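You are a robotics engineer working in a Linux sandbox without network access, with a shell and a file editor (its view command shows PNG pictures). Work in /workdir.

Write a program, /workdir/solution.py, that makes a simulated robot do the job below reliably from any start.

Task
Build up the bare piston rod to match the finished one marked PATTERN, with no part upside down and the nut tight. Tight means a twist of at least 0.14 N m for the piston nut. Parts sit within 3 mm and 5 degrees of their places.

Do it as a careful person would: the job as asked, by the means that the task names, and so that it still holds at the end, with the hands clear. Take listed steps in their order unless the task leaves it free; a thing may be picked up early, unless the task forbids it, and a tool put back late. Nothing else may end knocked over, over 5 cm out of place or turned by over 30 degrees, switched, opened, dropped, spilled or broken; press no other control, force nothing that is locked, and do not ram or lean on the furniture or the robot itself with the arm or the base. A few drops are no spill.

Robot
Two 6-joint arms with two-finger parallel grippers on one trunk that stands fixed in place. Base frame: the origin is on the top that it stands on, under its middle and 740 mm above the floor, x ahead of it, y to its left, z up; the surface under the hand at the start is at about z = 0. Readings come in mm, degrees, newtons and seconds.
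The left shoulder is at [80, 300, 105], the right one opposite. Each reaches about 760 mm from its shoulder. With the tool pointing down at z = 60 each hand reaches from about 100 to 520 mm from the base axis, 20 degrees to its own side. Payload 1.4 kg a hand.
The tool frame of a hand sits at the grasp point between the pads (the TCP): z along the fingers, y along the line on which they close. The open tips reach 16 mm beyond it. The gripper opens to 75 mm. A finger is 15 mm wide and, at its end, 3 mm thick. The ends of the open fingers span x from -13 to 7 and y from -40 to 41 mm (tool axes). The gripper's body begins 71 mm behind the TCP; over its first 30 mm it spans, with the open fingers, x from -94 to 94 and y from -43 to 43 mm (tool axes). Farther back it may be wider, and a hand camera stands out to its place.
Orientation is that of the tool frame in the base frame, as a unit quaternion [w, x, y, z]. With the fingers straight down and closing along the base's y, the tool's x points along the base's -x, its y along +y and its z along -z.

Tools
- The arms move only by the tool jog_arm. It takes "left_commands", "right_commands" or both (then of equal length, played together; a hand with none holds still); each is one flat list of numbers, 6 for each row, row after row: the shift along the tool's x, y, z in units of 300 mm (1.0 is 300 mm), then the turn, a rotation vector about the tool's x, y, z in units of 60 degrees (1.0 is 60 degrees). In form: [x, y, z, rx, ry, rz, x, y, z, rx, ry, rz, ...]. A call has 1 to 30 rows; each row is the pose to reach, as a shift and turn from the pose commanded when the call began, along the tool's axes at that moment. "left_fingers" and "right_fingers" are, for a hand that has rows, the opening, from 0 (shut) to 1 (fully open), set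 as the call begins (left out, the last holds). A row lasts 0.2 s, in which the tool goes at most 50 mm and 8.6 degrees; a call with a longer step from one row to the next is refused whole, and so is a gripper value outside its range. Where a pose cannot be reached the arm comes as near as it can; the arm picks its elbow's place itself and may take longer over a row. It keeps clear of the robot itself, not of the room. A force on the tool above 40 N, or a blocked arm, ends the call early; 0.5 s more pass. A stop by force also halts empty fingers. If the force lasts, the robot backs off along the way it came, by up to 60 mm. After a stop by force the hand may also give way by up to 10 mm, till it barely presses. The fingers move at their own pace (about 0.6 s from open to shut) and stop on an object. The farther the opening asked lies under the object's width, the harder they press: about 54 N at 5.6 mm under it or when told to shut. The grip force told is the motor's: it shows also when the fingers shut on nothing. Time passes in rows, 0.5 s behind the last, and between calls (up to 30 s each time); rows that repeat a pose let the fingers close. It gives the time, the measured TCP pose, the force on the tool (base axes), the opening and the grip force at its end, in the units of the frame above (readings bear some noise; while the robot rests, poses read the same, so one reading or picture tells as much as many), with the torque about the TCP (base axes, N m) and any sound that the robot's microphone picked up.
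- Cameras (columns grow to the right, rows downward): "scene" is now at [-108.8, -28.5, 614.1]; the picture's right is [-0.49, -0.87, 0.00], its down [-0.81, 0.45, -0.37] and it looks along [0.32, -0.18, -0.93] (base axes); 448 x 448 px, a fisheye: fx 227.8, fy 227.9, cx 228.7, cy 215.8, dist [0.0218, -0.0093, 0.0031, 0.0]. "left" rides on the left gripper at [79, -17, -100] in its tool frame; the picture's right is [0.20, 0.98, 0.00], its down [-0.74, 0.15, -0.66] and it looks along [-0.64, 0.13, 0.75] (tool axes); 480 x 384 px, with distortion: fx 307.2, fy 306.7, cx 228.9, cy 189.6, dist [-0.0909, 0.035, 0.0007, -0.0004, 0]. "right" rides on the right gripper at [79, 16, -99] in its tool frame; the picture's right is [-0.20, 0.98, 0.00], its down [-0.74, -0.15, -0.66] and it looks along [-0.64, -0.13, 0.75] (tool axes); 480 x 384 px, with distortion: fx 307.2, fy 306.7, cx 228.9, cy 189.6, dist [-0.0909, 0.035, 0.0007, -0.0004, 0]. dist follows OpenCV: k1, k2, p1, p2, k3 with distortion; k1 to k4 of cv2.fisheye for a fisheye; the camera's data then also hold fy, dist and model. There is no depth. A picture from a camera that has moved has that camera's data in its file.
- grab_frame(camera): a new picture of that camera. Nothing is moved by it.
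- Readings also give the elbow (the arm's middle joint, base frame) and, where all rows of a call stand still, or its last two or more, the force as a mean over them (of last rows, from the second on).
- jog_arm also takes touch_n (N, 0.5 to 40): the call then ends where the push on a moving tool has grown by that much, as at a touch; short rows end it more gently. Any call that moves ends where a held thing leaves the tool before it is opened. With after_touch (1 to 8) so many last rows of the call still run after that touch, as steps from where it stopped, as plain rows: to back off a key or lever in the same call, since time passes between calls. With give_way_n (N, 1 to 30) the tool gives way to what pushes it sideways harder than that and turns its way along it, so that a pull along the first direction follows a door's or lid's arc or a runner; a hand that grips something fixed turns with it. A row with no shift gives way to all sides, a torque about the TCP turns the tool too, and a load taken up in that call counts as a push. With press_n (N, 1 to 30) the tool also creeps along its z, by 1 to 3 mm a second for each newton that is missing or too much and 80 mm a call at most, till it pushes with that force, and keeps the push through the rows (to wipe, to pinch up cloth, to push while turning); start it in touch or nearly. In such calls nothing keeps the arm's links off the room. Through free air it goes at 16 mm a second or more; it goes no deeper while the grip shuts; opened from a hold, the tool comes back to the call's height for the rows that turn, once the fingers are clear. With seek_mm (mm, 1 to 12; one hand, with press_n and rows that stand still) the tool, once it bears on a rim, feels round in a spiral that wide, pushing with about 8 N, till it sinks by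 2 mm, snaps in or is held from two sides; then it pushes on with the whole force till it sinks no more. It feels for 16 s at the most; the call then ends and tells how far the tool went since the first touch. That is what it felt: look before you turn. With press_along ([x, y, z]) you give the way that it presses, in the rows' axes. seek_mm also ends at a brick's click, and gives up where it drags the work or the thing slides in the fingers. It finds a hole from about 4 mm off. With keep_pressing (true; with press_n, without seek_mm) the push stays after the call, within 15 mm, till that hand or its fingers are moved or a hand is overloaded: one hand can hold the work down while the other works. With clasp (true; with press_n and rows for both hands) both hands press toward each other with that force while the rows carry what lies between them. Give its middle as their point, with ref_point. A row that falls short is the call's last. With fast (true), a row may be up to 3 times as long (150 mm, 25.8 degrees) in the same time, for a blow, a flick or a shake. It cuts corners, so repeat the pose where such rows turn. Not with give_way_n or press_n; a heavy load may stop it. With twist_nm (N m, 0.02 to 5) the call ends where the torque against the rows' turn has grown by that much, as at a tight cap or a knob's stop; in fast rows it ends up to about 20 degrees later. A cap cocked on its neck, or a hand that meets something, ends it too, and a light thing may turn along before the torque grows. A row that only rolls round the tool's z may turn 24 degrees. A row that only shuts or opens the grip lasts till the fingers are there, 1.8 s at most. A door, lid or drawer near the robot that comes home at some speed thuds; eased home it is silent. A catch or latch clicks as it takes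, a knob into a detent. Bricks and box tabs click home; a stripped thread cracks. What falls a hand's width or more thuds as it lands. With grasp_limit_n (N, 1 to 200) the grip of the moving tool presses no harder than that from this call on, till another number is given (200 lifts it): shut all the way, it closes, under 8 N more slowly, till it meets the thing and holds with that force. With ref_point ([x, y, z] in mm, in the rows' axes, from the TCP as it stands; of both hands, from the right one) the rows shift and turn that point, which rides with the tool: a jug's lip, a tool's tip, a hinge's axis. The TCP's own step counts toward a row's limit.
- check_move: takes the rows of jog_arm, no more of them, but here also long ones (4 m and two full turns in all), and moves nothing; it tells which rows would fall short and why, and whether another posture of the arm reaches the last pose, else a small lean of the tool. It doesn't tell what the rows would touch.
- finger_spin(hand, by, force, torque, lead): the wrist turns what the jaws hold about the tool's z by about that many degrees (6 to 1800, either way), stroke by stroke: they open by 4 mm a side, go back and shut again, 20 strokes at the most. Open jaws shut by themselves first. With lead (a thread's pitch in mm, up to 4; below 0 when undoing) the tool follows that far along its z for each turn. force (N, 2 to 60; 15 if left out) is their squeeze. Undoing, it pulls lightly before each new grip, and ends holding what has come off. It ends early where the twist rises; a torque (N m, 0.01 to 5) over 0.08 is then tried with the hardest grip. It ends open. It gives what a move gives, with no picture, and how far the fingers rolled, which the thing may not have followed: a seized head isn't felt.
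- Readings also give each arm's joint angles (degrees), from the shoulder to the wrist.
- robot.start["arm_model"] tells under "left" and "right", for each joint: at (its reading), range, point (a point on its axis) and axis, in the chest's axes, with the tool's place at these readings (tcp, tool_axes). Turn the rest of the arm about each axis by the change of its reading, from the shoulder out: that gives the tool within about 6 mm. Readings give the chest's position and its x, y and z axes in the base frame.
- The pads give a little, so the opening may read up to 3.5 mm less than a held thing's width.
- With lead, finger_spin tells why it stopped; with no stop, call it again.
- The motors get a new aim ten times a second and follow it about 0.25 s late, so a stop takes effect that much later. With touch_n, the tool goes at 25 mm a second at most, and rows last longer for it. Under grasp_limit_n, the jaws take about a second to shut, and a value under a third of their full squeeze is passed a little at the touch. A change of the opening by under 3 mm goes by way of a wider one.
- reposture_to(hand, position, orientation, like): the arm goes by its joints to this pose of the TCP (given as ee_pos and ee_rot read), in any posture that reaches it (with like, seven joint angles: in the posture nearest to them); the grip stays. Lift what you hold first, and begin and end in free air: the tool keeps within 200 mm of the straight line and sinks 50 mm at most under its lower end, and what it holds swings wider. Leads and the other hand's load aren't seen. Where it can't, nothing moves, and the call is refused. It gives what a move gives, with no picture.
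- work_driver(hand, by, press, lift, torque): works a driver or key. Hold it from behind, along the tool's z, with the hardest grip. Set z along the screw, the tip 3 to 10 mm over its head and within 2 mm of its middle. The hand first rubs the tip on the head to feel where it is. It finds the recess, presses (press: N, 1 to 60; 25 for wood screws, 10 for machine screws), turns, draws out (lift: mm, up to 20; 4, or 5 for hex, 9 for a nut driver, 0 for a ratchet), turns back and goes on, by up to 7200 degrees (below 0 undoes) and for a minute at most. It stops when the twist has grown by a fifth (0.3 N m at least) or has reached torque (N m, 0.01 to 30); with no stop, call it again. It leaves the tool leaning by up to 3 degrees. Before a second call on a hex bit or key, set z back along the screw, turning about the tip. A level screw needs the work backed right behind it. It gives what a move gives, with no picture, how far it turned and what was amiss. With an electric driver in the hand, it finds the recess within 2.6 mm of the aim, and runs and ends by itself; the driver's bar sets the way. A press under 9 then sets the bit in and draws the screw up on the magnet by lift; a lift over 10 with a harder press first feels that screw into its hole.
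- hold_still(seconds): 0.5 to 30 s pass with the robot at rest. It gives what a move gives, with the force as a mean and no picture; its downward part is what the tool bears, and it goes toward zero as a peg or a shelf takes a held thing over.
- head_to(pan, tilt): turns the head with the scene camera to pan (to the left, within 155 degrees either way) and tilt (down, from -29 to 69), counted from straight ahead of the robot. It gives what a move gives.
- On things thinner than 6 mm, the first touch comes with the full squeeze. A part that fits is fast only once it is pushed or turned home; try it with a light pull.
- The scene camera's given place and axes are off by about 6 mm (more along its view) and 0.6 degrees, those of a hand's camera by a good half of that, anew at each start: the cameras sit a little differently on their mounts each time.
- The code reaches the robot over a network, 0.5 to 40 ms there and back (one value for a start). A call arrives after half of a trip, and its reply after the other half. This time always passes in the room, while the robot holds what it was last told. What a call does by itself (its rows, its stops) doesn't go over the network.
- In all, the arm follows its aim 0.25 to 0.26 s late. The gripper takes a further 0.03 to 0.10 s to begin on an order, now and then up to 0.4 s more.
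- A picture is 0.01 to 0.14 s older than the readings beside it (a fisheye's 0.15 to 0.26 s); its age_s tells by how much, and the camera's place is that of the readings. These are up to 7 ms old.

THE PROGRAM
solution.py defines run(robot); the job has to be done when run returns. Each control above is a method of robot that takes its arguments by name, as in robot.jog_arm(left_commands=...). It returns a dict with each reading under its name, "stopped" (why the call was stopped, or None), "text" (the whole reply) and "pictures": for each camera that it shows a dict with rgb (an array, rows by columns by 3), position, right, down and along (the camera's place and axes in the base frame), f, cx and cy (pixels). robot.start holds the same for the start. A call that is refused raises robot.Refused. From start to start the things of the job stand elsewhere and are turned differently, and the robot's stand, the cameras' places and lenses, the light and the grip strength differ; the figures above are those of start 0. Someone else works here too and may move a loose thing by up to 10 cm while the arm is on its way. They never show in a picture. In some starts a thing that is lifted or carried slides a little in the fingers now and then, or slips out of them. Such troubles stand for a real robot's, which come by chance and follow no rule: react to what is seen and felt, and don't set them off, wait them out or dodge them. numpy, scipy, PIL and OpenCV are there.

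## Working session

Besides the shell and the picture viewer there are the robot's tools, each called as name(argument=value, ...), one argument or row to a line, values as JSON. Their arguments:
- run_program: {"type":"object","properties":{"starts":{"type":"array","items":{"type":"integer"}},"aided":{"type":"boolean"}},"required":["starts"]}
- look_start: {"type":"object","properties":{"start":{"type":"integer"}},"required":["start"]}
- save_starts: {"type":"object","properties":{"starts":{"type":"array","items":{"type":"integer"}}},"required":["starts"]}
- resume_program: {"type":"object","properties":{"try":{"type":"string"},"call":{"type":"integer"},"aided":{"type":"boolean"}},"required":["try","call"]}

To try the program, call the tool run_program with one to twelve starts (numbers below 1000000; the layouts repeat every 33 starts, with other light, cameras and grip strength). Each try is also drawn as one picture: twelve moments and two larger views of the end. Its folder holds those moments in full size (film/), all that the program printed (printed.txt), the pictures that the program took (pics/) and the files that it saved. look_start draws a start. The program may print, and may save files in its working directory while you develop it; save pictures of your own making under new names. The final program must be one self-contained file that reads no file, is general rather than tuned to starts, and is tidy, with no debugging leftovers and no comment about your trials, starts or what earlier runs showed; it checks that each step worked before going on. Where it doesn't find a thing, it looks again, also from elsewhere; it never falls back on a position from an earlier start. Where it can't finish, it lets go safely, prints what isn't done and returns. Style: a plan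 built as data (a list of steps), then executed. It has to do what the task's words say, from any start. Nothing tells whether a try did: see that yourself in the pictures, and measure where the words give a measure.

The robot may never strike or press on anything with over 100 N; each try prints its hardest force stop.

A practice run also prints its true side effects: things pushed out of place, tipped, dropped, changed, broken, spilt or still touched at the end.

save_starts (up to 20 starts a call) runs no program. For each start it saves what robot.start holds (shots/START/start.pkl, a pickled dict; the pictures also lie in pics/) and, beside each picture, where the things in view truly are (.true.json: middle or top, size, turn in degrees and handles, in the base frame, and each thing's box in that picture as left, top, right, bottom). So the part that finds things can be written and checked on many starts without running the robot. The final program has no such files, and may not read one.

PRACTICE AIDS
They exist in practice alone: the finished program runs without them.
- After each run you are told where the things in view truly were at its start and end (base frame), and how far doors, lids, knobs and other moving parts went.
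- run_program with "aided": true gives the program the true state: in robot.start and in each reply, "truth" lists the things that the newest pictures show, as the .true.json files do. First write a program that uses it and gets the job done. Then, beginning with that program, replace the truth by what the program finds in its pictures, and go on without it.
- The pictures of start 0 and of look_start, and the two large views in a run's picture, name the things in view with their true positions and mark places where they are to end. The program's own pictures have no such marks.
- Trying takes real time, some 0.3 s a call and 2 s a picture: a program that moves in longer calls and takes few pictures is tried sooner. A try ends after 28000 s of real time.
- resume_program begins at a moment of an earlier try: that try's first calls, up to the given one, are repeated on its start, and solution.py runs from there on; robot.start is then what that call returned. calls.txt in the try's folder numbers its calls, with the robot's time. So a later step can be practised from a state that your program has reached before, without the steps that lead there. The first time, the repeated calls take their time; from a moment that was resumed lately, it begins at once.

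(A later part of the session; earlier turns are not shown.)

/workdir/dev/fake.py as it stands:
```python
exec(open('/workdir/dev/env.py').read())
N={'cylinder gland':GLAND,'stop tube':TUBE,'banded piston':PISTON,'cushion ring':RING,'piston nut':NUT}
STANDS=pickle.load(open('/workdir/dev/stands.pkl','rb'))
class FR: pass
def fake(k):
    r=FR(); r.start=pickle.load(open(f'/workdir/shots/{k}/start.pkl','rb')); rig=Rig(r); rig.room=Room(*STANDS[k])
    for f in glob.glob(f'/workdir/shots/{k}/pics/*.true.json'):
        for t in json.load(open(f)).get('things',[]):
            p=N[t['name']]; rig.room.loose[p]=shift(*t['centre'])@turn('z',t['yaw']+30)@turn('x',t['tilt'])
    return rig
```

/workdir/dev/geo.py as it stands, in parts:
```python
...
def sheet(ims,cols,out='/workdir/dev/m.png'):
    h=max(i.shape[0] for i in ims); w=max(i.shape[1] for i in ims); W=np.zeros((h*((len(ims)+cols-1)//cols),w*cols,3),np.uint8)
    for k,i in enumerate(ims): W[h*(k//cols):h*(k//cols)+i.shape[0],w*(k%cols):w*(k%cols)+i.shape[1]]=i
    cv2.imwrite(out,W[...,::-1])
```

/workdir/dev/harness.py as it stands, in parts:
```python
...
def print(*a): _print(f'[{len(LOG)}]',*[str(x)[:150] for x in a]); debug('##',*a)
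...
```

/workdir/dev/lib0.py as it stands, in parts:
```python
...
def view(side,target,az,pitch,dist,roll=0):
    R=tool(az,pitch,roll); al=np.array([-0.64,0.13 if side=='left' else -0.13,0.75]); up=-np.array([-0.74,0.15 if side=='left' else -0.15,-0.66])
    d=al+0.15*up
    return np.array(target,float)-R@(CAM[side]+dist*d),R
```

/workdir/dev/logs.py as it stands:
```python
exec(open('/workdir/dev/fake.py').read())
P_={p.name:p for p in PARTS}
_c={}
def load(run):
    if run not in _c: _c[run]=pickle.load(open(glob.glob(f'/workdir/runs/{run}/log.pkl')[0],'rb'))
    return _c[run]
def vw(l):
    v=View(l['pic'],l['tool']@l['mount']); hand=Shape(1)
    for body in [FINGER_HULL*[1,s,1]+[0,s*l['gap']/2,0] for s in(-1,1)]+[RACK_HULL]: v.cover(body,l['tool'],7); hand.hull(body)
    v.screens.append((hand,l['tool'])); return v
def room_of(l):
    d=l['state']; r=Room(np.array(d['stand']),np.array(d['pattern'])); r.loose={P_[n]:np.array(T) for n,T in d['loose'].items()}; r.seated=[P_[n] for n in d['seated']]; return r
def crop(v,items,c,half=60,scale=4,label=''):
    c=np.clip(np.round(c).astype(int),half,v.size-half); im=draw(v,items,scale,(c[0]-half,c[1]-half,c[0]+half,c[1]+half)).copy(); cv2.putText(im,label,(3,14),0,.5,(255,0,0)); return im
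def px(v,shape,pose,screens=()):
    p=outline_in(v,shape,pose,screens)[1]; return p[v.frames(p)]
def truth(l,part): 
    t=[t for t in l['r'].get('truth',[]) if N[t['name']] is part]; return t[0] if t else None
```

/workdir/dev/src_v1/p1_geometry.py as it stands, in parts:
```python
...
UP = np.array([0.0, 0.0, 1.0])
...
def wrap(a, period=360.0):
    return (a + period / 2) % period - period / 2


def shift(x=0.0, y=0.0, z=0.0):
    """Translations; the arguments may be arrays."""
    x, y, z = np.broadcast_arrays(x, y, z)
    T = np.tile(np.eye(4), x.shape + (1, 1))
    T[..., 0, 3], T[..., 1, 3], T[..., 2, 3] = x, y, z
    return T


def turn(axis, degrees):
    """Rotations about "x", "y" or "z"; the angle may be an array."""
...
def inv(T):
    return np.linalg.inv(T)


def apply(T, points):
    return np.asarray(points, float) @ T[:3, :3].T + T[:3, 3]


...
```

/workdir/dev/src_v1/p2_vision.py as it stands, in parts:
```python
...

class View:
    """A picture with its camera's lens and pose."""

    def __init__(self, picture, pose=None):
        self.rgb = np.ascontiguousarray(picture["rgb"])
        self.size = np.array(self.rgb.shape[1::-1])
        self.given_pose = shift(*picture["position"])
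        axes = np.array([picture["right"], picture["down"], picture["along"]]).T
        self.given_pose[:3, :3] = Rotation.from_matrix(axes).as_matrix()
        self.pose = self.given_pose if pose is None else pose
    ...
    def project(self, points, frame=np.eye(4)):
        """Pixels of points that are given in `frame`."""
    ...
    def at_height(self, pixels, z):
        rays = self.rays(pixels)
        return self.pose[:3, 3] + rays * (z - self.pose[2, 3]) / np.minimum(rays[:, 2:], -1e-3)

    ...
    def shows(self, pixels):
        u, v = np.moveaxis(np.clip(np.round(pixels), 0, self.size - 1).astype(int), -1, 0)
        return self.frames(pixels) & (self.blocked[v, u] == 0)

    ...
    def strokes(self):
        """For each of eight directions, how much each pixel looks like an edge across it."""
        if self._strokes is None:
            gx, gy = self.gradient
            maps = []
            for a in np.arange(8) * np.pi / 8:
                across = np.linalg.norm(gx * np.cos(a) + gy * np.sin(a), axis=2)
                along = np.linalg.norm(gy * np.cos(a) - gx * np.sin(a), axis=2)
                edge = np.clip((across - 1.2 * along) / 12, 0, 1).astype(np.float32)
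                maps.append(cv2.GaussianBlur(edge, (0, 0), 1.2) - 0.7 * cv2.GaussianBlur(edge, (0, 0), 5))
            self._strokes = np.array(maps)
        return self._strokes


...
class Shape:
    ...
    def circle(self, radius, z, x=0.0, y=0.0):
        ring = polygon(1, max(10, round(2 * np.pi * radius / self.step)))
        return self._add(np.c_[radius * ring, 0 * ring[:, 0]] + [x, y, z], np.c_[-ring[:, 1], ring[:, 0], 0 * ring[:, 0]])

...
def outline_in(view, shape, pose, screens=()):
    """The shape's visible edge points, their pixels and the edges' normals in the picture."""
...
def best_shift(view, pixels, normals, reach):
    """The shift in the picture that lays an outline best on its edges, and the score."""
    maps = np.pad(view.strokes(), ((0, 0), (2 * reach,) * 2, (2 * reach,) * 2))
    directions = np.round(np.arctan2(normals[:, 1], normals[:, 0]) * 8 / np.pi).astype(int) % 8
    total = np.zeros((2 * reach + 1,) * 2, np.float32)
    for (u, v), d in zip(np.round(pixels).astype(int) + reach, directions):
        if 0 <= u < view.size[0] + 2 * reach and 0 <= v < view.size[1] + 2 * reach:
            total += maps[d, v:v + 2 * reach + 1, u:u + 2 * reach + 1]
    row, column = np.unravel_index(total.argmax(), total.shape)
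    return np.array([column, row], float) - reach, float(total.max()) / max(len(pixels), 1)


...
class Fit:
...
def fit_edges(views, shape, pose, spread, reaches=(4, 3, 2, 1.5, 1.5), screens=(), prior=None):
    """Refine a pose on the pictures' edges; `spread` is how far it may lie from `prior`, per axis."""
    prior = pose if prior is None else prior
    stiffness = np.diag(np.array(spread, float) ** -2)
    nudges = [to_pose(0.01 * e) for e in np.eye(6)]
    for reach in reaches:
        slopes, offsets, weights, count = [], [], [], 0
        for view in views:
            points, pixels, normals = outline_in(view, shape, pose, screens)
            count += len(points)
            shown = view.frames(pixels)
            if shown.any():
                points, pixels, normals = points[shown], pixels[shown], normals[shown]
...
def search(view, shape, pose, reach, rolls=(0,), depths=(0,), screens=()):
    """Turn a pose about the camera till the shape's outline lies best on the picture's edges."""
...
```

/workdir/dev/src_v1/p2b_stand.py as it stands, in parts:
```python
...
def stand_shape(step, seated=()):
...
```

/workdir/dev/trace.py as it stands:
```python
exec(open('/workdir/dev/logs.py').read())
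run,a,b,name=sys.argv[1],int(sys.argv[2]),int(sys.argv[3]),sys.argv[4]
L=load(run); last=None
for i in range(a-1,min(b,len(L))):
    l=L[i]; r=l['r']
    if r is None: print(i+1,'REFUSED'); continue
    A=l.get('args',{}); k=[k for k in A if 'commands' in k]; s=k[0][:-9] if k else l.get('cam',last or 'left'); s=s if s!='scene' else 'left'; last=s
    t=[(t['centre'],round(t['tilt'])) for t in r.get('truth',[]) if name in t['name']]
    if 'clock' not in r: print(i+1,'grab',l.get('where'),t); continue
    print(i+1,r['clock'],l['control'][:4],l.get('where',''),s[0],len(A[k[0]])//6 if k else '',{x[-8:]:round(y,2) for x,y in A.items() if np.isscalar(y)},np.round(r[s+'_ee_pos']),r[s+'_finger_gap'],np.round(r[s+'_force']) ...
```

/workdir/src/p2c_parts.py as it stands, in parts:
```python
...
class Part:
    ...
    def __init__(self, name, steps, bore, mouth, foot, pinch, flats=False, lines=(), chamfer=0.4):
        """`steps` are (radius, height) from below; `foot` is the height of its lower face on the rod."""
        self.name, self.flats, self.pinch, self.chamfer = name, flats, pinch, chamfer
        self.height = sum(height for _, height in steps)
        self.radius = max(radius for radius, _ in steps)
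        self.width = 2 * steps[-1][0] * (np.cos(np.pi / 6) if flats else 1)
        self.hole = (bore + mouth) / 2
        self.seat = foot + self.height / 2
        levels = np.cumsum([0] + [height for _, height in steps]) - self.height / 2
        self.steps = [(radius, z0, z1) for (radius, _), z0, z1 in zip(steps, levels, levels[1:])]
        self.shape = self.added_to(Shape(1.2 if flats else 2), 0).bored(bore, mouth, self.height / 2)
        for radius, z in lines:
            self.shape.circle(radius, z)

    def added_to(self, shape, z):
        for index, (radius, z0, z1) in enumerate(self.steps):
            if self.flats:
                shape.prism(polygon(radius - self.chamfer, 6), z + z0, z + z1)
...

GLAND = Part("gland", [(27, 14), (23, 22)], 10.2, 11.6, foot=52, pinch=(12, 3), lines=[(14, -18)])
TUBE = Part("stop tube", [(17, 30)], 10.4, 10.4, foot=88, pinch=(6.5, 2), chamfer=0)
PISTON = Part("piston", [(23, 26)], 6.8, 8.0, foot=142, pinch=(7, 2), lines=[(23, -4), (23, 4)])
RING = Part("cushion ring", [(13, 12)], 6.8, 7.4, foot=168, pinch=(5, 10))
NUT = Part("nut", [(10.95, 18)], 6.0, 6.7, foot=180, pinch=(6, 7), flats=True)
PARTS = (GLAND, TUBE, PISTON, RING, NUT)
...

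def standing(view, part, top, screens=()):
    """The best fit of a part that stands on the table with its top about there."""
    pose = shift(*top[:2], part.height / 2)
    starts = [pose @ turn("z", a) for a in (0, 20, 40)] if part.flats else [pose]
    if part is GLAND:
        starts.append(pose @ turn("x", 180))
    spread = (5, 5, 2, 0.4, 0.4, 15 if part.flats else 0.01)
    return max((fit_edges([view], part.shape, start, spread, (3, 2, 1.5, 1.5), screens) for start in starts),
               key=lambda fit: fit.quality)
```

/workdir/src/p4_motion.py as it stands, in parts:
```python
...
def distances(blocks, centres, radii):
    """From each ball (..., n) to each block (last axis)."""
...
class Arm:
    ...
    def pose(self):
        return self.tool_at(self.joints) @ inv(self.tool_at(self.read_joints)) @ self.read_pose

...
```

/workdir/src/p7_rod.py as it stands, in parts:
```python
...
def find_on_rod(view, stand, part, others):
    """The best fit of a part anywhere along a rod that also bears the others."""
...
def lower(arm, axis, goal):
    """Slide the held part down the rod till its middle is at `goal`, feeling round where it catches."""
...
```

```bash
cd /workdir && f(){ awk -v a=$2 -v b=$3 '{n=substr($1,2)+0} n>=a&&n<=b' runs/016_start$1/debug.txt | cut -c1-150 | grep -v "in hand\|stroke 0"; }; echo 33; f 33 122 175; echo 38; f 38 185 215; f 38 325 345; echo 41; f 41 98 125
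```

```text
33
[124] down 53.66 [-0.1  1.1  0.6 -0.5] [-0.9, -2.2, -0.6] True
[125] press 51.27 [-1.3  2.   1.1 -1.4] [-6.2, 0.4, 7.9]
[127] seek 3.64 [ 0.1  1.8 -2.3 -6. ] [-1.7, -1.7, 0.5] stopped in row 5 (right hand): it sank and bears again, or is held from two sides; the command
[128] down 3.22 [-0.1  1.5 -1.3 -3.6] [-0.8, -1.9, 2.5] True
[129] press 2.52 [ 0.5  2.5 -1.1 -4.5] [-8.3, -2.3, 10.2]
[131] seek 6.03 [ -0.2   2.7   2.  -10.5] [0.3, 3.2, 6.9] None
[132] down 8.25 [-0.6  3.8  1.2 -8.6] [-0.8, -0.7, 1.4] True
[133] press 6.89 [-0.5  5.   1.4 -9.8] [-9.5, -3.0, 10.8]
[135] seek 2.29 [ -2.2   5.2   1.1 -14.5] [-6.8, -3.8, 9.7] None
[136] down 3.37 [-0.8  5.1 -0.  -9.9] [-2.1, -0.3, 2.0] True
[137] press 2.69 [ -0.6   5.7   0.4 -10.7] [-9.2, -2.5, 10.4]
[139] seek 2.18 [ -3.1   3.5   1.9 -16.5] [-1.9, -4.1, 8.4] None
[140] down 4.23 [ -1.4   4.8   1.  -10.4] [-0.5, 0.4, 0.9] True
[141] press 2.58 [ -1.5   6.2   1.1 -11.8] [-9.5, -2.4, 9.6]
[143] seek 3.14 [ -2.4   5.9   1.8 -15.3] [-7.3, -3.2, 9.3] None
[143] ## put the stop tube on the rod: the stop tube does not go down the rod
[143]    trouble [('gland', 230.0, -25.0, 70.0, 0), ('stop ', 230.0, -25.0, 103.0, 0), ('pisto', 0.0, -91.0, 13.0, 0), ('cushi', 226.0, 89.0, 6.0, 0),
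[147] rod right 15.19 0.78 [ 4.   0.7 -0.5  0.5  1.3 -0.1]
[150] again 0.53 [ 1.2 -0.9 -0.3 -0.1 -0.1 -0. ]
[156] down 52.25 [-1.1  2.9  0.4 -1.2] [1.5, -1.4, -4.7] True
[157] press 41.94 [-1.   3.9  0.4 -1.4] [-3.5, -1.4, 5.2]
[159] seek 35.09 [-0.7  4.5  0.4 -5.8] [-1.2, -0.4, 0.4] stopped in row 5 (right hand): it sank and bears again, or is held from two sides; the comman
[160] down 35.26 [-0.8  4.6  0.5 -5.7] [-2.9, -0.9, -1.1] True
[161] press 32.28 [-0.6  5.   0.5 -6. ] [-10.9, -2.1, 9.2]
[163] seek 2.54 [-1.   4.8  0.6 -9.9] [-0.6, 0.0, -0.5] stopped in row 5 (right hand): it sank and bears again, or is held from two sides; the command
[164] down 1.23 [-0.5  2.9 -0.1 -1.7] [-5.2, -0.2, 4.0] False
[170] side view 0.61 0.65 [ 2.3  0.3 -0.1  0.4  0.1 -0.8]
[170] on rod stop tube 0.92 1.0 [-0.1 -0.   0.7  0.  -0.5  0. ]
[170] pick piston right 14.85 [ -5.9 -84.9  12.5]
38
[188] rod right 13.5 0.71 [ 2.3  0.3 -0.3 -0.1  0.8  0.1]
[192] again 0.69 [ 1.6 -2.1 -0.5  0.2  0.1 -0.4]
[196] down 2.39 [ 0.2  0.3 -0.3 -0.1] [-2.4, -0.7, -0.5] True
[197] press 1.86 [ 0.7 -0.4 -0.8  0.2] [-5.0, -2.5, 5.7]
[199] seek 0.7 [-2.3  2.1 -5.9 -0. ] [6.9, 2.5, 5.9] None
[204] side view 0.59 0.73 [ 0.8 -0.5 -0.4  0.5 -0.1 -0.8]
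[204] on rod cushion ring 0.65 1.0 [-0.5  0.7 22.2  0.1  0.8 -0. ]
[204] ## put the cushion ring on the rod: the cushion ring sits 22 mm too high
[204]    trouble [('gland', 230.0, -75.0, 70.0, 0), ('stop ', 230.0, -75.0, 103.0, 0), ('pisto', 230.0, -75.0, 155.0, 0), ('cushi', 230.0, -75.0, 174.
[207] side view 0.62 0.77 [ 1.4 -0.6 -0.4  0.1 -0.1 -0.5]
[207] on rod cushion ring 0.74 1.0 [ 0.1  0.1  0.7  0.3 -0.5  0. ]
[212] pick nut right 13.24 [ 127.7 -102.9    9.8]
[330] ## screw the nut tight: the fingers missed the nut
[330]    trouble [('gland', 230.0, -75.0, 70.0, 0), ('stop ', 230.0, -75.0, 103.0, 0), ('pisto', 230.0, -75.0, 155.0, 0), ('cushi', 230.0, -75.0, 174.
[336] side view 0.53 0.78 [ 1.  -0.1  0.3 -0.2  0.1 -0. ]
[336] on rod nut 0.67 1.0 [ 1.2  1.4  6.1 -0.5 -0.5 19.9]
[336] stroke left 3.22 9 50
[339] nut view 0.61 [ 3.1  0.2  0.6  0.2  0.5 -0. ]
41
[99] side view 0.49 0.65 [-0.2 -1.5  0.5 -0.9  0.6  0.1]
[99] on rod gland 0.78 1.0 [-0.3 -0.5 -1.3  0.1 -0.   0. ]
[99] pick stop tube right 8.15 [ 443.7 -188.6   12.4]
[109] at grasp 0.06 [-0.2 -0.9 -0.9] 0.88 [0.6, 0.9, -0.4]
[110] ## put the stop tube on the rod: the fingers missed the stop tube
[110]    trouble [('gland', 380.0, -25.0, 70.0, 0), ('stop ', 373.0, -188.0, 15.0, 0), ('pisto', 462.0, -81.0, 13.0, 0), ('cushi', 369.0, -138.0, 6.0,
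[118] pick stop tube right 8.15 [ 383.9 -178.8   12.9]
```

```bash
cd /workdir && python dev/trace.py 016_start41 101 110 tube;  python dev/trace.py 016_start38 322 331 nut; python dev/trace.py 016_start39 58 61 gland; python dev/trace.py 016_start43 163 166 tube;  python dev/trace.py 016_start43 269 272 nut; python dev/trace.py 016_start44 66 69 gland
```

```text
101 grab pick_up [([432.0, -199.0, 15.0], 0)]
102 223.8 jog_  r 1 {'_fingers': 0.69} [ 434. -194.   90.] 52.0 [ 1. -1. -0.] [([432.0, -199.0, 15.0], 0)]  
103 225.8 jog_  r 7 {} [ 435. -194.   42.] 52.0 [1. 0. 1.] [([373.0, -188.0, 15.0], 0)]  
104 226.9 jog_  r 3 {} [ 434. -193.   20.] 52.0 [-0.  0.  1.] [([373.0, -188.0, 15.0], 0)]  
105 227.6 jog_  r 1 {} [ 433. -193.   20.] 52.0 [1. 0. 0.] [([373.0, -188.0, 15.0], 0)]  
106 228.3 jog_  r 1 {} [ 434. -193.   19.] 52.0 [-0. -0. -0.] [([373.0, -188.0, 15.0], 0)]  
107 229.0 jog_  r 1 {} [ 435. -193.   20.] 52.0 [1. 0. 0.] [([373.0, -188.0, 15.0], 0)]  
108 229.7 jog_  r 1 {} [ 434. -194.   20.] 52.0 [ 1.  1. -0.] [([373.0, -188.0, 15.0], 0)]  
109 grab pick_up [([373.0, -188.0, 15.0], 0)]
110 230.7 jog_  r 1 {'_fingers': 0.0} [ 434. -193.   20.] 0.0 [-1.  0. -0.] [([373.0, -188.0, 15.0], 0)]  
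322 616.1 jog_  l 1 {'_fingers': 0.41} [226. -78. 208.] 31.3 [ 1. -3.  1.] [([230.0, -75.0, 195.0], 0)]  
323 618.4 jog_  l 8 {} [218. -81. 212.] 31.3 [-1.  2. -2.] [([230.0, -75.0, 195.0], 0)]  
324 619.1 jog_  l 1 {} [218. -81. 211.] 31.3 [-1.  1. -2.] [([230.0, -75.0, 195.0], 0)]  
325 620.0 jog_  l 1 {'_fingers': 0.0} [219. -83. 213.] 18.1 [ 1.  0. -0.] [([230.0, -75.0, 195.0], 0)]  
326 622.2 jog_  l 8 {'twist_nm': 0.25} [225. -80. 210.] 18.1 [-4.  0.  0.] [([230.0, -75.0, 195.0], 0)]  
327 623.1 jog_  l 1 {'_fingers': 0.41} [226. -78. 207.] 31.3 [-2.  2. -1.] [([230.0, -75.0, 195.0], 0)]  
328 625.2 jog_  l 8 {} [217. -80. 211.] 31.3 [ 1. -2.  0.] [([230.0, -75.0, 195.0], 0)]  
329 626.0 jog_  l 1 {} [218. -81. 211.] 31.3 [-2.  1. -1.] [([230.0, -75.0, 195.0], 0)]  
330 626.9 jog_  l 1 {'_fingers': 0.0} [218. -82. 211.] 24.0 [-1.  1.  1.] [([230.0, -75.0, 195.0], 0)]  
331 629.0 hold  l  {'seconds': 1.5} [218. -82. 211.] 24.0 [0. 1. 1.] [([230.0, -75.0, 195.0], 0)]  
58 grab pick_up []
59 122.0 jog_  l 1 {'_fingers': 0.0} [161. 148.  31.] 53.4 [-0. -0.  0.] [([164.0, 154.0, 18.0], 180)]  
60 124.9 jog_  l 12 {} [161. 148.  90.] 0.0 [0. 0. 1.] [([166.0, 169.0, 18.0], 180)] stopped in row 12 (left hand): the held thing left the tool; the comma 
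61 127.0 hold  l  {'seconds': 1.5} [160. 148.  90.] 0.0 [-1.  0. -0.] [([166.0, 169.0, 18.0], 180)]  
163 312.1 jog_  r 12 {} [ 306. -203.   93.] 32.8 [-1.  1. -1.] [([306.0, -204.0, 83.0], 1)]  
164 grab pick_up [([306.0, -204.0, 83.0], 1)]
165 316.6 jog_  r 30 {} [ 250. -140.   99.] 0.0 [0. 0. 1.] [([382.0, -19.0, 15.0], 180)] stopped in row 18 (right hand): the held thing left the tool; the comm 
166 318.6 hold  r  {'seconds': 1.5} [ 250. -140.   99.] 0.0 [1. 1. 0.] [([382.0, -19.0, 15.0], 180)]  
269 510.5 jog_  r 12 {} [255. -82.  87.] 18.3 [ 0. -0. -2.] [([257.0, -86.0, 77.0], 0)]  
270 grab pick_up [([257.0, -86.0, 77.0], 0)]
271 516.5 jog_  r 30 {} [300. -78. 216.] 0.0 [-1. -1.  1.] [([409.0, 35.0, 9.0], 0)] stopped in row 25 (right hand): the held thing left the tool; the comm 
272 518.5 hold  r  {'seconds': 1.5} [300. -78. 216.] 0.0 [ 1. -0. -0.] [([409.0, 35.0, 9.0], 0)]  
66 166.9 jog_  l 12 {} [406. 121.  99.] 53.6 [ 1. -0. -5.] [([408.0, 116.0, 84.0], 179)]  
67 grab pick_up [([408.0, 116.0, 84.0], 179)]
68 171.5 jog_  l 22 {} [324. -11. 234.] 0.0 [-2.  0. -2.] [([397.0, 61.0, 18.0], 0)] stopped in row 15 (left hand): the held thing left the tool; the comma 
69 173.5 hold  l  {'seconds': 1.5} [324. -11. 234.] 0.0 [-0.  1. -0.] [([397.0, 61.0, 18.0], 0)]  
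```

```bash
cd /workdir && cat > dev/t37.py <<'E'
exec(open('/workdir/dev/logs.py').read())
for d in sorted(glob.glob('runs/'+sys.argv[1]+'_start*')):
    L=load(d[5:]); idx=[i for i,l in enumerate(L) if 'twist_nm' in l.get('args',{}) and l['r']]
    if not idx: continue
    side='left' if 'left_commands' in L[idx[-1]]['args'] else 'right'
    tz=[L[i]['r'][side+'_torque'][2] for i in idx]; st=[k for k,i in enumerate(idx) if L[i]['r']['stopped']]
    def nut(i):
        t=[t for t in L[i]['r'].get('truth',[]) if 'nut' in t['name']]; return t[0]['yaw'] if t else np.nan
    print(d[9:],side,len(idx),'stops',st,'free tz %.2f..%.2f'%(min(tz[:-2]),max(tz[:-2])),'prev',tz[-2],'gap',L[idx[-1]-1]['r'][side+'_finger_gap'])
    i=idx[-1]; out=[]; y0=nut(i-1)
    while i<len(L) and side+'_fingers' not in L[i].get('args',{}):
        r=L[i]['r']; out.append((round(wrap(y0-nut(i))),r[side+'_torque'][2],r[side+'_finger_gap'])); i+=1
    print('     ',out,[x for l in L[idx[0]:] if l['r'] for x in l['r'].get('text','').split('\n') if 'sound' in x.lower() or 'crack' in x])
E
python dev/t37.py 016
```

```text
start33 left 37 stops [35, 36] free tz -0.02..0.11 prev 0.05 gap 18.3
      [(3, -0.29, 18.3), (3, 0.38, 18.3), (7, 0.19, 18.3), (10, 0.22, 18.3), (12, 0.55, 18.3), (15, 0.56, 18.6)] []
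start34 left 19 stops [18] free tz 0.00..0.14 prev 0.07 gap 18.2
      [(14, -0.1, 18.2), (16, 0.19, 18.2), (20, 0.26, 18.2), (23, 0.65, 18.2), (26, 0.64, 18.2)] []
start35 right 19 stops [18] free tz 0.00..0.10 prev 0.05 gap 18.2
      [(34, -0.08, 18.2), (35, 0.46, 18.2), (38, 0.31, 18.2), (41, 0.67, 18.2), (43, 0.87, 18.6)] []
start37 right 19 stops [18] free tz 0.01..0.09 prev 0.13 gap 18.2
      [(13, -0.09, 18.2), (15, 0.18, 18.2), (18, 0.49, 18.2), (21, 0.3, 18.3), (24, 0.39, 18.3), (28, 0.24, 18.5), (32, 0.41, 18.5), (34, 0.32, 18.5), (38, 0.41, 18.5), (42, 0.51, 18.5)] []
start38 left 37 stops [36] free tz 0.01..0.11 prev 0.07 gap 18.4
      [(30, -0.06, 18.1), (31, 0.41, 18.4), (34, 0.44, 18.4)] []
start39 right 19 stops [18] free tz -0.05..0.13 prev 0.08 gap 18.2
      [(15, -0.12, 18.2), (18, 0.19, 18.2), (22, 0.15, 18.2), (25, 0.14, 18.2), (29, 0.15, 18.4), (32, 0.18, 18.4), (36, 0.15, 18.2), (39, 0.22, 18.2), (42, 0.47, 18.4), (45, 0.38, 18.4), (47, 0.57, 18.4), (49, 0.68, 18.9)] []
start41 left 37 stops [36] free tz -0.01..0.09 prev 0.07 gap 18.2
      [(11, -0.14, 18.2), (12, 0.43, 18.2), (15, 0.34, 18.4), (18, 0.48, 18.4), (21, 0.55, 18.4)] []
start42 left 19 stops [18] free tz -0.03..0.08 prev 0.06 gap 18.2
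      [(15, -0.09, 18.2), (17, 0.18, 18.2), (20, 0.23, 18.2), (23, 0.53, 18.2), (26, 0.45, 18.2)] []
start43 left 19 stops [18] free tz 0.02..0.09 prev 0.1 gap 18.1
      [(14, -0.03, 18.1), (16, 0.12, 18.1), (19, 0.22, 18.1), (22, 0.34, 18.3), (24, 0.38, 18.3), (27, 0.8, 18.3), (30, 0.73, 18.5)] []
```

```bash
cd /workdir && cat runs/016_start*/debug.txt | grep "pattern\|compare" | cut -c1-110 | cut -d' ' -f2- | sort | head -50; cat runs/016_start*/debug.txt | grep "on rod" | awk '{$1=""; print}' | sort | awk '{print $3,$4,$5,$6}' | cut -c1-22 | tr '\n' ';'; echo; cat runs/016_start*/debug.txt | grep " rod [lr]" | awk '{print $5}' | sort | tr '\n' ' '; echo;  cat runs/016_start*/debug.txt | grep "in hand" | grep -v "] 0\.[0-9] \|] 1\.[0-9] \|] 2\.[0-9] " | cut -c1-80
```

```text
## Not done: put the gland on the rod; put the stop tube on the rod; put the piston on the rod; put the 
## Not done: put the gland on the rod; put the stop tube on the rod; put the piston on the rod; put the 
## Not done: put the gland on the rod; put the stop tube on the rod; put the piston on the rod; put the c
compare [(0.79, -0.1), (0.78, -0.8), (0.61, 0.1), (0.68, -1.7), (0.85, 0.0)]
compare [(0.83, -0.3), (0.82, 0.3), (0.6, 1.5), (0.82, 0.2), (0.75, 1.7)]
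compare [(0.84, -0.6), (0.74, 0.1), (0.6, -0.1), (0.84, -1.9), (0.54, -1.8)]
compare [(0.85, -0.3), (0.9, -0.7), (0.52, -0.7), (0.82, -1.2), (0.78, -0.9)]
compare [(0.85, -1.1), (0.88, -0.6), (0.69, -0.1), (0.83, -1.2), (0.74, -1.4)]
compare [(0.85, -1.2), (0.75, 0.3), (0.6, 0.0), (0.75, -1.7), (0.55, 0.5)]
compare [(0.85, 0.3), (0.87, -0.7), (0.63, 0.5), (0.86, 0.2), (0.62, -0.6)]
compare [(0.86, -0.2), (0.95, -0.9), (0.57, 1.1), (0.83, 0.1), (0.79, 0.3)]
compare [(0.86, -1.0), (0.89, -0.6), (0.69, 0.3), (0.81, 0.1), (0.84, -1.3)]
compare [(0.86, -1.3), (0.84, -0.3), (0.67, 0.1), (0.88, -1.3), (0.59, 0.3)]
compare [(0.86, 0.0), (0.8, -0.1), (0.62, 0.0), (0.94, -1.2), (0.61, 0.3)]
compare [(0.86, 0.0), (0.81, 0.4), (0.54, 0.5), (0.81, -0.0), (0.82, -0.0)]
compare [(0.87, -0.9), (0.72, -0.2), (0.57, -0.4), (0.79, 0.9), (0.76, -1.5)]
compare [(0.88, -0.3), (0.71, 0.7), (0.61, 0.5), (0.81, -0.2), (0.7, 1.7)]
compare [(0.88, -0.3), (0.8, -0.4), (0.65, 0.0), (0.88, -1.6), (0.66, 0.8)]
compare [(0.88, -1.2), (0.85, -0.2), (0.65, 0.1), (0.76, -1.1), (0.59, 0.8)]
compare [(0.88, 0.5), (0.8, 0.5), (0.52, 1.2), (0.71, -0.1), (0.72, 0.0)]
compare [(0.89, -1.1), (0.83, -0.1), (0.62, -0.7), (0.76, -1.5), (0.62, -1.6)]
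compare [(0.89, -1.1), (0.84, -0.3), (0.6, 0.4), (0.88, -1.2), (0.47, 0.8)]
compare [(0.9, -0.5), (0.8, 0.1), (0.57, 0.2), (0.83, 0.0), (0.7, -0.5)]
compare [(0.9, -1.1), (0.62, -0.6), (0.67, 0.1), (0.68, -1.9), (0.59, 0.1)]
pattern 0.59 1.0 [13.   7.9 -2.5  0.4  0.3  1.8]
pattern 0.62 0.83 [-25.   -6.9  -3.5   0.7   0.8  -1.5]
pattern 0.62 0.88 [-4.5  2.  -1.6  0.2 -0.3 -3.1]
pattern 0.65 0.9 [11.9  2.6 -3.   0.5  0.3 -1.5]
pattern 0.68 0.98 [25.9  1.6 -4.   0.3  0.9 -0.7]
pattern 0.69 0.9 [ 9.3  6.1 -3.5  0.8  0.8 -7.5]
pattern 0.69 0.99 [ 25.9 -15.1  -2.3   0.8   0.6  -2.3]
pattern 0.71 0.76 [-28.    9.1  -3.3   1.1   0.6  -6.7]
pattern 0.72 0.87 [ 3.7 -1.9 -1.6  0.7  0.7 -0.2]
pattern 0.74 0.86 [-4.1 17.2 -2.8  0.7  0.4 -3.7]
pattern 0.75 0.79 [-14.6  11.6  -2.5   1.3   0.    2.1]
pattern 0.8 0.79 [-16.   -2.9  -2.2   0.6   0.   -7.3]
cushion ring 0.58 1.0;cushion ring 0.64 1.0;cushion ring 0.65 1.0;cushion ring 0.66 1.0;cushion ring 0.66 1.0;cushion ring 0.68 1.0;cushion ring 0.69 1.0;cushion ring 0.71 1.0;cushion ring 0.74 1.0;cushion ring 0.75 1.0;gland 0.74 1.0 [-1.5;gland 0.75 1.0 [;gland 0.76 1.0 [;gland 0.78 1.0 [-0.3;gland 0.79 1.0 [-0.5;gland 0.81 1.0 [;gland 0.83 1.0 [;gland 0.84 1.0 [;gland 0.87 1.0 [-0.2;nut 0.51 1.0 [-0.1;nut 0.57 1.0 [;nut 0.6 1.0 [;nut 0.61 1.0 [-0.3;nut 0.62 1.0 [-0.;nut 0.63 1.0 [;nut 0.64 1.0 [;nut 0.64 1.0 [;nut 0.64 1.0 [-0.1;nut 0.66 1.0 [;nut 0.67 1.0 [;nut 0.67 1.0 [-0.1;nut 0.7 1.0 [;nut 0.71 1.0 [-0.1;nut 0.71 1.0 [-0.4;nut 0.75 1.0 [;nut 0.76 1.0 [-0.4;nut 0.78 1.0 [;nut 0.78 1.0 [;nut 0.79 1.0 [-0.2;piston 0.49 1.0 [0.;piston 0.5 1.0 [-0.5;piston 0.51 1.0 [;piston 0.52 1.0 [;piston 0.52 1.0 [;piston 0.55 1.0 [;piston 0.56 1.0 [;piston 0.56 1.0 [;piston 0.6 1.0 [;stop tube 0.9 1.0;stop tube 0.9 1.0;stop tube 0.92 1.0;stop tube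 0.92 1.0;stop tube 0.94 1.0;stop tube 0.94 1.0;stop tube 0.95 1.0;stop tube 0.96 1.0;stop tube 0.96 1.0;
0.54 0.59 0.62 0.64 0.64 0.67 0.67 0.67 0.68 0.68 0.68 0.68 0.69 0.69 0.7 0.7 0.7 0.7 0.7 0.71 0.71 0.71 0.71 0.72 0.72 0.73 0.73 0.73 0.73 0.73 0.73 0.73 0.74 0.74 0.74 0.75 0.75 0.75 0.75 0.75 0.76 0.77 0.77 0.78 0.78 0.78 0.79 0.79 0.81 0.82 
[77] in hand gland 0.7 [-2.4  0.1  3.6] 3.0 45.4
[93] in hand gland 0.61 [-2.5 -1.5  6.2] 4.2 44.9
[126] in hand stop tube 0.73 [ 1.9  1.2 -1.8] 4.3 32.8
[165] in hand stop tube 0.39 [-11.   -4.7   2.2] 5.7 32.5
[116] in hand stop tube 0.81 [ 0.6 -0.9 -0.1] 4.0 32.6
[79] in hand gland 0.71 [-2.4 -0.1  1.4] 3.5 45.8
[98] in hand gland 0.69 [-0.1 -0.5 -0.8] 4.4 45.6
[131] in hand stop tube 0.49 [0.4 0.9 1.2] 3.1 32.4
[91] in hand gland 0.79 [-3.2 -1.   7.7] 3.0 45.7
[106] in hand gland 0.55 [ 1.1 -0.6 -0.3] 3.1 45.6
[92] in hand gland 0.69 [-0.3 -0.4 -0.3] 4.3 45.1
[139] in hand piston 0.88 [-0.6 -0.4 -0.1] 3.4 45.6
```

```bash
cd /workdir && nproc && cat > dev/t38.py <<'E'
exec(open('/workdir/dev/logs.py').read())
from multiprocessing import Pool
def job(d):
    L=load(d[5:]); out=[]
    for i,l in enumerate(L):
        if l.get('where')!='view_of': continue
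        room=room_of(l); v=vw(l); tr={N[t['name']]:t for t in l['r'].get('truth',[])}
        c=v.project(apply(room.stand,105*UP)); 
        if np.linalg.norm(v.pose[:2,3]-room.stand[:2,3])>270 or abs(c[0]-229)>30 or v.pose[2,2]<-0.8 or not l['state']['maybe']: continue
        sh=stand_shape(3,room.seated); st=fit_edges([v],sh,search(v,sh,room.stand,20,(-2,0,2)),(6,6,4,1.5,1.5,2),(5,4,3,2,1.5,1.5)).pose
        k=len(room.seated)
        for j in (k,k+1):
            if j>4: continue
            part=PARTS[j]; others=PARTS[:j]; scr=[(stand_shape(9,others),st)]
            z=199 if part is NUT else part.seat
            fs=max((fit_edges([v],part.shape,st@shift(z=z)@turn('z',a),(.7,.7,1.5,.7,.7,15 if part.flats else .01),(2,1.5,1.5),scr) for a in [0,20,40][:1+2*part.flats]),key=lambda f:f.quality)
            fa=find_on_rod(v,st,part,others)
            out.append((part.name,j==k,fs.quality,fa.quality,(inv(st)@fa.pose)[2,3],d[5:],i+1))
    return out
with Pool(8) as p: R=sum(p.map(job,sorted(glob.glob('runs/016_*'))),[])
for part in PARTS:
    for pres in(True,False):
        r=[x for x in R if x[0]==part.name and x[1]==pres]
        print(part.name,pres,'seat',sorted(round(x[2],2) for x in r),'any',sorted((round(x[3],2),round(x[4])) for x in r) if not pres else '')
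E
time python dev/t38.py
```

```text
2
gland True seat [0.7, 0.7, 0.74, 0.75, 0.77, 0.79, 0.79, 0.83, 0.88] any 
gland False seat [] any []
stop tube True seat [0.85, 0.89, 0.91, 0.92, 0.93, 0.93, 0.95, 0.96, 0.96] any 
stop tube False seat [0.0, 0.01, 0.01, 0.01, 0.02, 0.03, 0.03, 0.04, 0.15] any [(0.36, 207), (0.36, 207), (0.44, 164), (0.48, 156), (0.52, 176), (0.55, 198), (0.58, 185), (0.62, 187), (0.7, 192)]
piston True seat [0.36, 0.37, 0.38, 0.48, 0.49, 0.52, 0.55, 0.57, 0.58] any 
piston False seat [0.07, 0.08, 0.08, 0.09, 0.09, 0.09, 0.09, 0.11, 0.13] any [(0.13, 182), (0.15, 203), (0.23, 190), (0.23, 200), (0.3, 195), (0.36, 182), (0.38, 176), (0.42, 193), (0.46, 175)]
cushion ring True seat [0.44, 0.51, 0.55, 0.58, 0.6, 0.61, 0.64, 0.7, 0.71, 0.72] any 
cushion ring False seat [0.07, 0.09, 0.18, 0.19, 0.2, 0.2, 0.25, 0.26, 0.27] any [(0.28, 190), (0.33, 200), (0.36, 177), (0.44, 200), (0.54, 200), (0.58, 190), (0.65, 192), (0.66, 195), (0.74, 200)]
nut True seat [0.42, 0.47, 0.51, 0.63, 0.64, 0.65, 0.67, 0.7, 0.74] any 
nut False seat [0.05, 0.1, 0.12, 0.13, 0.15, 0.17, 0.21, 0.29, 0.32, 0.35] any [(0.18, 191), (0.3, 186), (0.3, 186), (0.31, 200), (0.33, 202), (0.35, 187), (0.41, 186), (0.56, 188), (0.62, 191), (0.68, 187)]
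real	0m13.114s
user	0m23.363s
sys	0m0.986s
```

```bash
cd /workdir && cat > dev/t39.py <<'E'
exec(open('/workdir/dev/logs.py').read())
ims=[]
for s in (33,34,35,37,38,41):
    L=load(f'016_start{s}'); l=[l for l in L if l.get('where')=='view_of'][-1]; room=room_of(l); v=vw(l)
    sh=stand_shape(3,PARTS); st=fit_edges([v],sh,search(v,sh,room.stand,20,(-2,0,2)),(6,6,4,1.5,1.5,2),(5,4,3,2,1.5,1.5)).pose
    scr=[(stand_shape(9,[p for p in PARTS if p is not PISTON]),st)]
    f=fit_edges([v],PISTON.shape,st@shift(z=155),(1,1,2,1,1,.01),(3,2,1.5),scr)
    ims.append(crop(v,[(px(v,PISTON.shape,f.pose,scr),(255,0,0))] if s in(33,35,38) else [],v.project(apply(st,165*UP)),60,4,f'{s} {f.quality:.2f}'))
sheet(ims,3)
E
python dev/t39.py; sed -n '/^def draw/,/^def sheet/p' dev/geo.py
```

```text
def draw(view,items,scale=3,box=None):
    im=cv2.resize(view.rgb,None,fx=scale,fy=scale,interpolation=cv2.INTER_CUBIC)
    for uv,col in items:
        for u,v in uv:
            if abs(u)<2000 and abs(v)<2000: cv2.circle(im,(int(round(((u+.5)*scale-.5)*16)),int(round(((v+.5)*scale-.5)*16))),16,col,-1,cv2.LINE_AA,4)
    if box is not None: im=im[box[1]*scale:box[3]*scale,box[0]*scale:box[2]*scale]
    return im
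def sheet(ims,cols,out='/workdir/dev/m.png'):
```

View /workdir/dev/m.png

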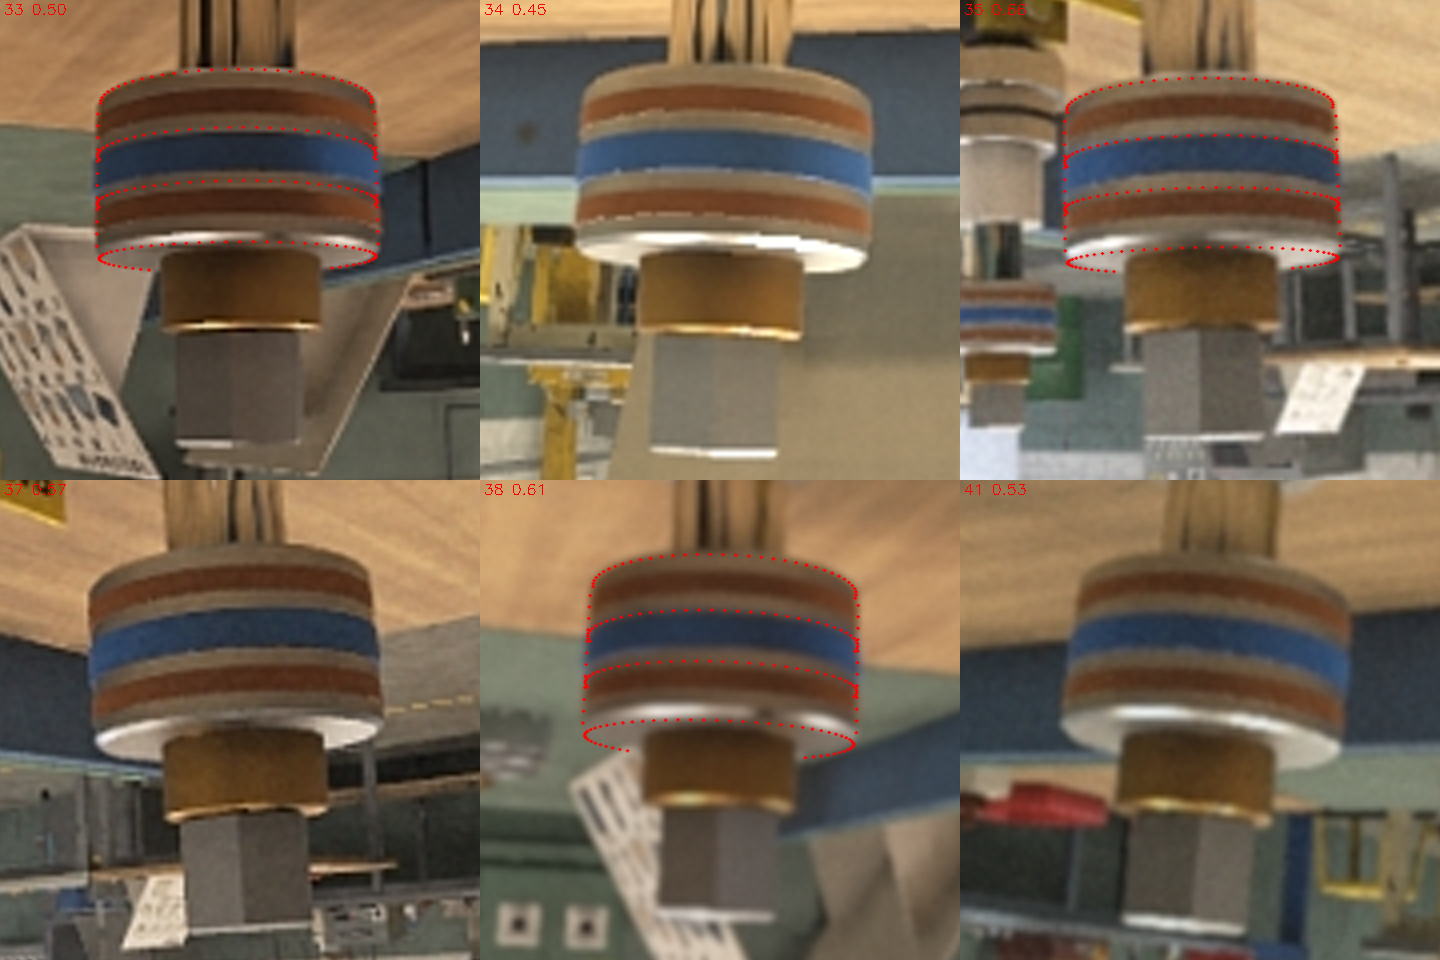

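```bash
cd /workdir && python - <<'E'
def sub(path, old, new, count=1):
    s=open(path).read(); assert s.count(old)>=1,(path,old); open(path,'w').write(s.replace(old,new,count))
p='src/p2_vision.py'
sub(p,'''`spread` is how far it may lie from `prior`, per axis."""
    prior = pose if prior is None else prior
    stiffness = np.diag(np.array(spread, float) ** -2)
''','''`spread` is how far it may lie from `prior`, per base axis."""
    prior = pose if prior is None else prior
    scaled = np.kron(np.eye(2), prior[:3, :3]) / np.array(spread)[:, None]
    stiffness = scaled.T @ scaled
''')
sub(p,'''            self._strokes = np.array(maps)''','''            self._strokes = np.pad(maps, ((0, 0), (BORDER, BORDER), (BORDER, BORDER)))''')
sub(p,'''        """For each of eight directions, how much each pixel looks like an edge across it."""''',
'''        """For each of eight directions, how much each pixel looks like an edge across it; with an empty border."""''')
sub(p,'''    maps = np.pad(view.strokes(), ((0, 0), (2 * reach,) * 2, (2 * reach,) * 2))
    directions = np.round(np.arctan2(normals[:, 1], normals[:, 0]) * 8 / np.pi).astype(int) % 8
    total = np.zeros((2 * reach + 1,) * 2, np.float32)
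    for (u, v), d in zip(np.round(pixels).astype(int) + reach, directions):
        if 0 <= u < view.size[0] + 2 * reach and 0 <= v < view.size[1] + 2 * reach:
            total += maps[d, v:v + 2 * reach + 1, u:u + 2 * reach + 1]
''','''    maps, size = view.strokes(), 2 * reach + 1
    directions = np.round(np.arctan2(normals[:, 1], normals[:, 0]) * 8 / np.pi).astype(int) % 8
    near = np.all((pixels > -reach) & (pixels < view.size + reach - 1), 1)
    total = np.zeros((size, size), np.float32)
    for (u, v), d in zip(np.round(pixels[near]).astype(int) + BORDER - reach, directions[near]):
        total += maps[d, v:v + size, u:u + size]
''')
sub(p,'''class View:
''','''BORDER = 120


class View:
''')
p='src/p2c_parts.py'
sub(p,'lines=[(23, -4), (23, 4)])','lines=[(23, z) for z in (-10.4, -6, -4, 4, 6, 10.4)])')
sub(p,'pinch=(12, 3), lines=[(14, -18)])','pinch=(15, 3), lines=[(14, -18), (23, 4.6), (23, 8.7)])')
sub(p,'''        for radius, z in lines:
            self.shape.circle(radius, z)
''','''        for radius, z in lines:
            self.shape.circle(radius, z)
        self.on_end = [shift(z=self.height / 2) @ turn("x", flip) for flip in (0, 180)[:len(steps)]]
        tilted = turn("y", 90 + np.degrees(np.arctan2(steps[0][0] - steps[-1][0], steps[-1][1])))
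        self.on_side = shift(z=-apply(tilted, [self.width / 2, 0, self.height / 2])[2]) @ tilted @ turn("z", 30 * flats)
''')
s=open(p).read(); a=s.index('def standing(')
s=s[:a]+'''def fit_on_table(view, part, starts):
    return max((fit_edges([view], part.shape, start, (5, 5, 2, 0.4, 0.4, 15), (3, 2, 1.5, 1.5)) for start in starts),
               key=lambda fit: fit.quality)


def standing(view, part, top):
    """The best fit of a part that stands on the table with its top about there."""
    return fit_on_table(view, part, [shift(*top[:2]) @ stance @ spin for stance in part.on_end for spin in part.spins])


def lying(view, part, allowed):
    """The best fit of a part on its side, anywhere in the picture where allowed(points) holds."""
    height, candidates = part.on_side[2, 3], []
    pixels = np.array(list(itertools.product(*(np.arange(45, size - 30, 65) for size in view.size))))
    pixels = pixels[view.shows(pixels)]
    for pixel, spot in zip(pixels, view.at_height(pixels, height)):
        for yaw in range(0, 180 * len(part.on_end), 12) if np.linalg.norm(spot - view.pose[:3, 3]) < 360 else ():
            stance = turn("z", yaw) @ part.on_side
            offset, score = best_shift(view, *outline_in(view, part.shape, shift(*spot[:2]) @ stance)[1:], 36)
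            candidates.append((score, shift(*view.at_height(pixel + offset, height)[0, :2]) @ stance))
    poses = [pose for _, pose in sorted(candidates, key=lambda candidate: -candidate[0]) if allowed(pose[:3, 3])]
    return fit_on_table(view, part, poses[:6]) if poses else Fit(np.eye(4))


'''
s=s.replace('''        self.on_end = [''','''        self.spins = turn("z", [0, 20, -20] if flats else [0])
        self.on_end = [''')
open(p,'w').write(s)
E
cat > dev/t40.py <<'E'
exec(open('/workdir/dev/logs.py').read())
print([p.on_side[2,3] for p in PARTS])
L=load('016_start36'); ims=[]
for i,l in list(enumerate(L))[63:125]:
    if l.get('where')!='view_of': continue
    v=vw(l); room=room_of(l); out=[]; t0=time.time()
    for part in PARTS:
        blocks=room.blocks(('table',part))
        f=lying(v,part,lambda p:distances(blocks,p[None],np.zeros(1)).min()>5 and v.shows(v.project(p)))
        out.append((round(f.quality,2),round(f.seen,1),f.pose[:2,3].round().astype(int).tolist()))
        if f.quality>.5: ims.append(crop(v,[(px(v,part.shape,f.pose),(255,0,0))],v.project(f.pose[:3,3]),50,2,f'{i+1} {part.name} {f.quality:.2f}'))
    print(i+1,out,round(time.time()-t0))
sheet(ims[:35],7)
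E
time python dev/t40.py
```

```text
[np.float64(25.84894581989757), np.float64(17.0), np.float64(23.0), np.float64(13.0), np.float64(9.482978171439603)]
70 [(0.26, 1.0, [363, -155]), (0.61, 1.0, [388, 82]), (0.22, 1.0, [310, 13]), (0.22, 1.0, [209, -150]), (0.52, 0.8, [459, 129])] 6
74 [(0.11, 1.0, [504, 149]), (0.62, 1.0, [361, 0]), (0.28, 1.0, [343, 256]), (0.61, 1.0, [352, 263]), (0.5, 1.0, [545, 130])] 6
76 [(0.06, 1.0, [138, 512]), (0.6, 1.0, [14, 385]), (0.08, 1.0, [148, 508]), (0.18, 1.0, [104, 348]), (0.15, 1.0, [182, 490])] 6
78 [(0.1, 1.0, [169, 578]), (0.3, 1.0, [226, 408]), (0.07, 1.0, [169, 587]), (0.48, 1.0, [223, 418]), (0.31, 1.0, [225, 415])] 5
80 [(0.05, 1.0, [321, 429]), (0.52, 1.0, [426, 502]), (0.14, 1.0, [430, 500]), (0.5, 1.0, [433, 492]), (0.36, 1.0, [441, 494])] 5
82 [(0.22, 1.0, [592, 439]), (0.21, 1.0, [399, 426]), (0.15, 1.0, [568, 303]), (0.19, 1.0, [412, 434]), (0.12, 1.0, [406, 427])] 5
84 [(0.19, 0.7, [316, 256]), (0.38, 0.8, [57, 440]), (0.17, 0.5, [321, 255]), (0.51, 1.0, [240, 269]), (0.43, 1.0, [49, 441])] 5
86 [(0.57, 1.0, [331, 250]), (0.33, 1.0, [300, 271]), (0.29, 1.0, [338, 259]), (0.67, 1.0, [320, 264]), (0.51, 1.0, [350, 266])] 6
88 [(0.76, 1.0, [335, 261]), (0.31, 1.0, [331, 252]), (0.29, 1.0, [340, 260]), (0.57, 1.0, [346, 250]), (0.37, 1.0, [339, 246])] 6
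90 [(0.31, 1.0, [25, -38]), (0.59, 1.0, [57, -35]), (0.31, 1.0, [54, -30]), (0.56, 0.7, [18, -91]), (0.63, 0.5, [14, -99])] 5
92 [(0.31, 1.0, [118, 196]), (0.38, 1.0, [247, 71]), (0.15, 1.0, [286, 243]), (0.56, 1.0, [301, 83]), (0.37, 1.0, [239, 75])] 5
94 [(0.75, 1.0, [337, 262]), (0.45, 1.0, [359, 62]), (0.34, 1.0, [335, 268]), (0.62, 1.0, [318, 262]), (0.48, 1.0, [312, 260])] 5
96 [(0.19, 0.6, [375, 3]), (0.52, 0.8, [369, 0]), (0.2, 1.0, [362, 58]), (0.52, 0.7, [632, 172]), (0.48, 1.0, [629, 167])] 5
99 [(0.14, 1.0, [7, -354]), (0.16, 1.0, [10, -386]), (0.13, 1.0, [207, -492]), (0.23, 1.0, [59, -576]), (0.21, 1.0, [123, -686])] 5
101 [(0.13, 1.0, [218, -334]), (0.49, 1.0, [272, -516]), (0.18, 1.0, [334, -316]), (0.64, 1.0, [254, -508]), (0.31, 1.0, [249, -290])] 6
103 [(0.27, 1.0, [443, -471]), (0.25, 1.0, [256, -432]), (0.14, 1.0, [397, -276]), (0.49, 1.0, [258, -413]), (0.49, 1.0, [257, -420])] 6
105 [(0.1, 1.0, [372, -439]), (0.2, 1.0, [566, -429]), (0.11, 1.0, [462, -299]), (0.2, 1.0, [394, -446]), (0.2, 1.0, [391, -449])] 5
107 [(0.1, 1.0, [283, -409]), (0.3, 1.0, [254, -256]), (0.14, 1.0, [284, -417]), (0.59, 1.0, [238, -262]), (0.48, 1.0, [235, -259])] 5
109 [(0.28, 1.0, [332, -460]), (0.27, 1.0, [365, -241]), (0.19, 0.9, [328, -234]), (0.38, 0.8, [302, -222]), (0.42, 1.0, [244, -304])] 5
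111 [(0.18, 1.0, [402, -419]), (0.24, 1.0, [324, -265]), (0.24, 0.6, [338, -229]), (0.28, 1.0, [367, -412]), (0.15, 1.0, [380, -396])] 4
113 [(0.31, 1.0, [17, 38]), (0.33, 1.0, [66, 30]), (0.27, 1.0, [40, 6]), (0.49, 1.0, [4, 96]), (0.53, 1.0, [-1, 104])] 5
115 [(0.58, 1.0, [124, -222]), (0.58, 1.0, [119, -192]), (0.36, 1.0, [327, -223]), (0.63, 1.0, [128, -189]), (0.48, 1.0, [252, -57])] 4
117 [(0.12, 1.0, [357, -46]), (0.33, 1.0, [146, -242]), (0.21, 1.0, [332, -226]), (0.46, 1.0, [185, -52]), (0.27, 1.0, [178, -53])] 5
119 [(0.37, 0.7, [591, -202]), (0.26, 1.0, [397, -110]), (0.22, 0.7, [366, -14]), (0.26, 1.0, [405, -109]), (0.15, 1.0, [541, -131])] 4
124 [(0.11, 0.9, [392, 36]), (0.57, 1.0, [305, 35]), (0.35, 0.9, [307, 32]), (0.55, 1.0, [198, -6]), (0.31, 1.0, [191, -56])] 5
real	2m9.161s
user	2m7.564s
sys	0m0.273s
```

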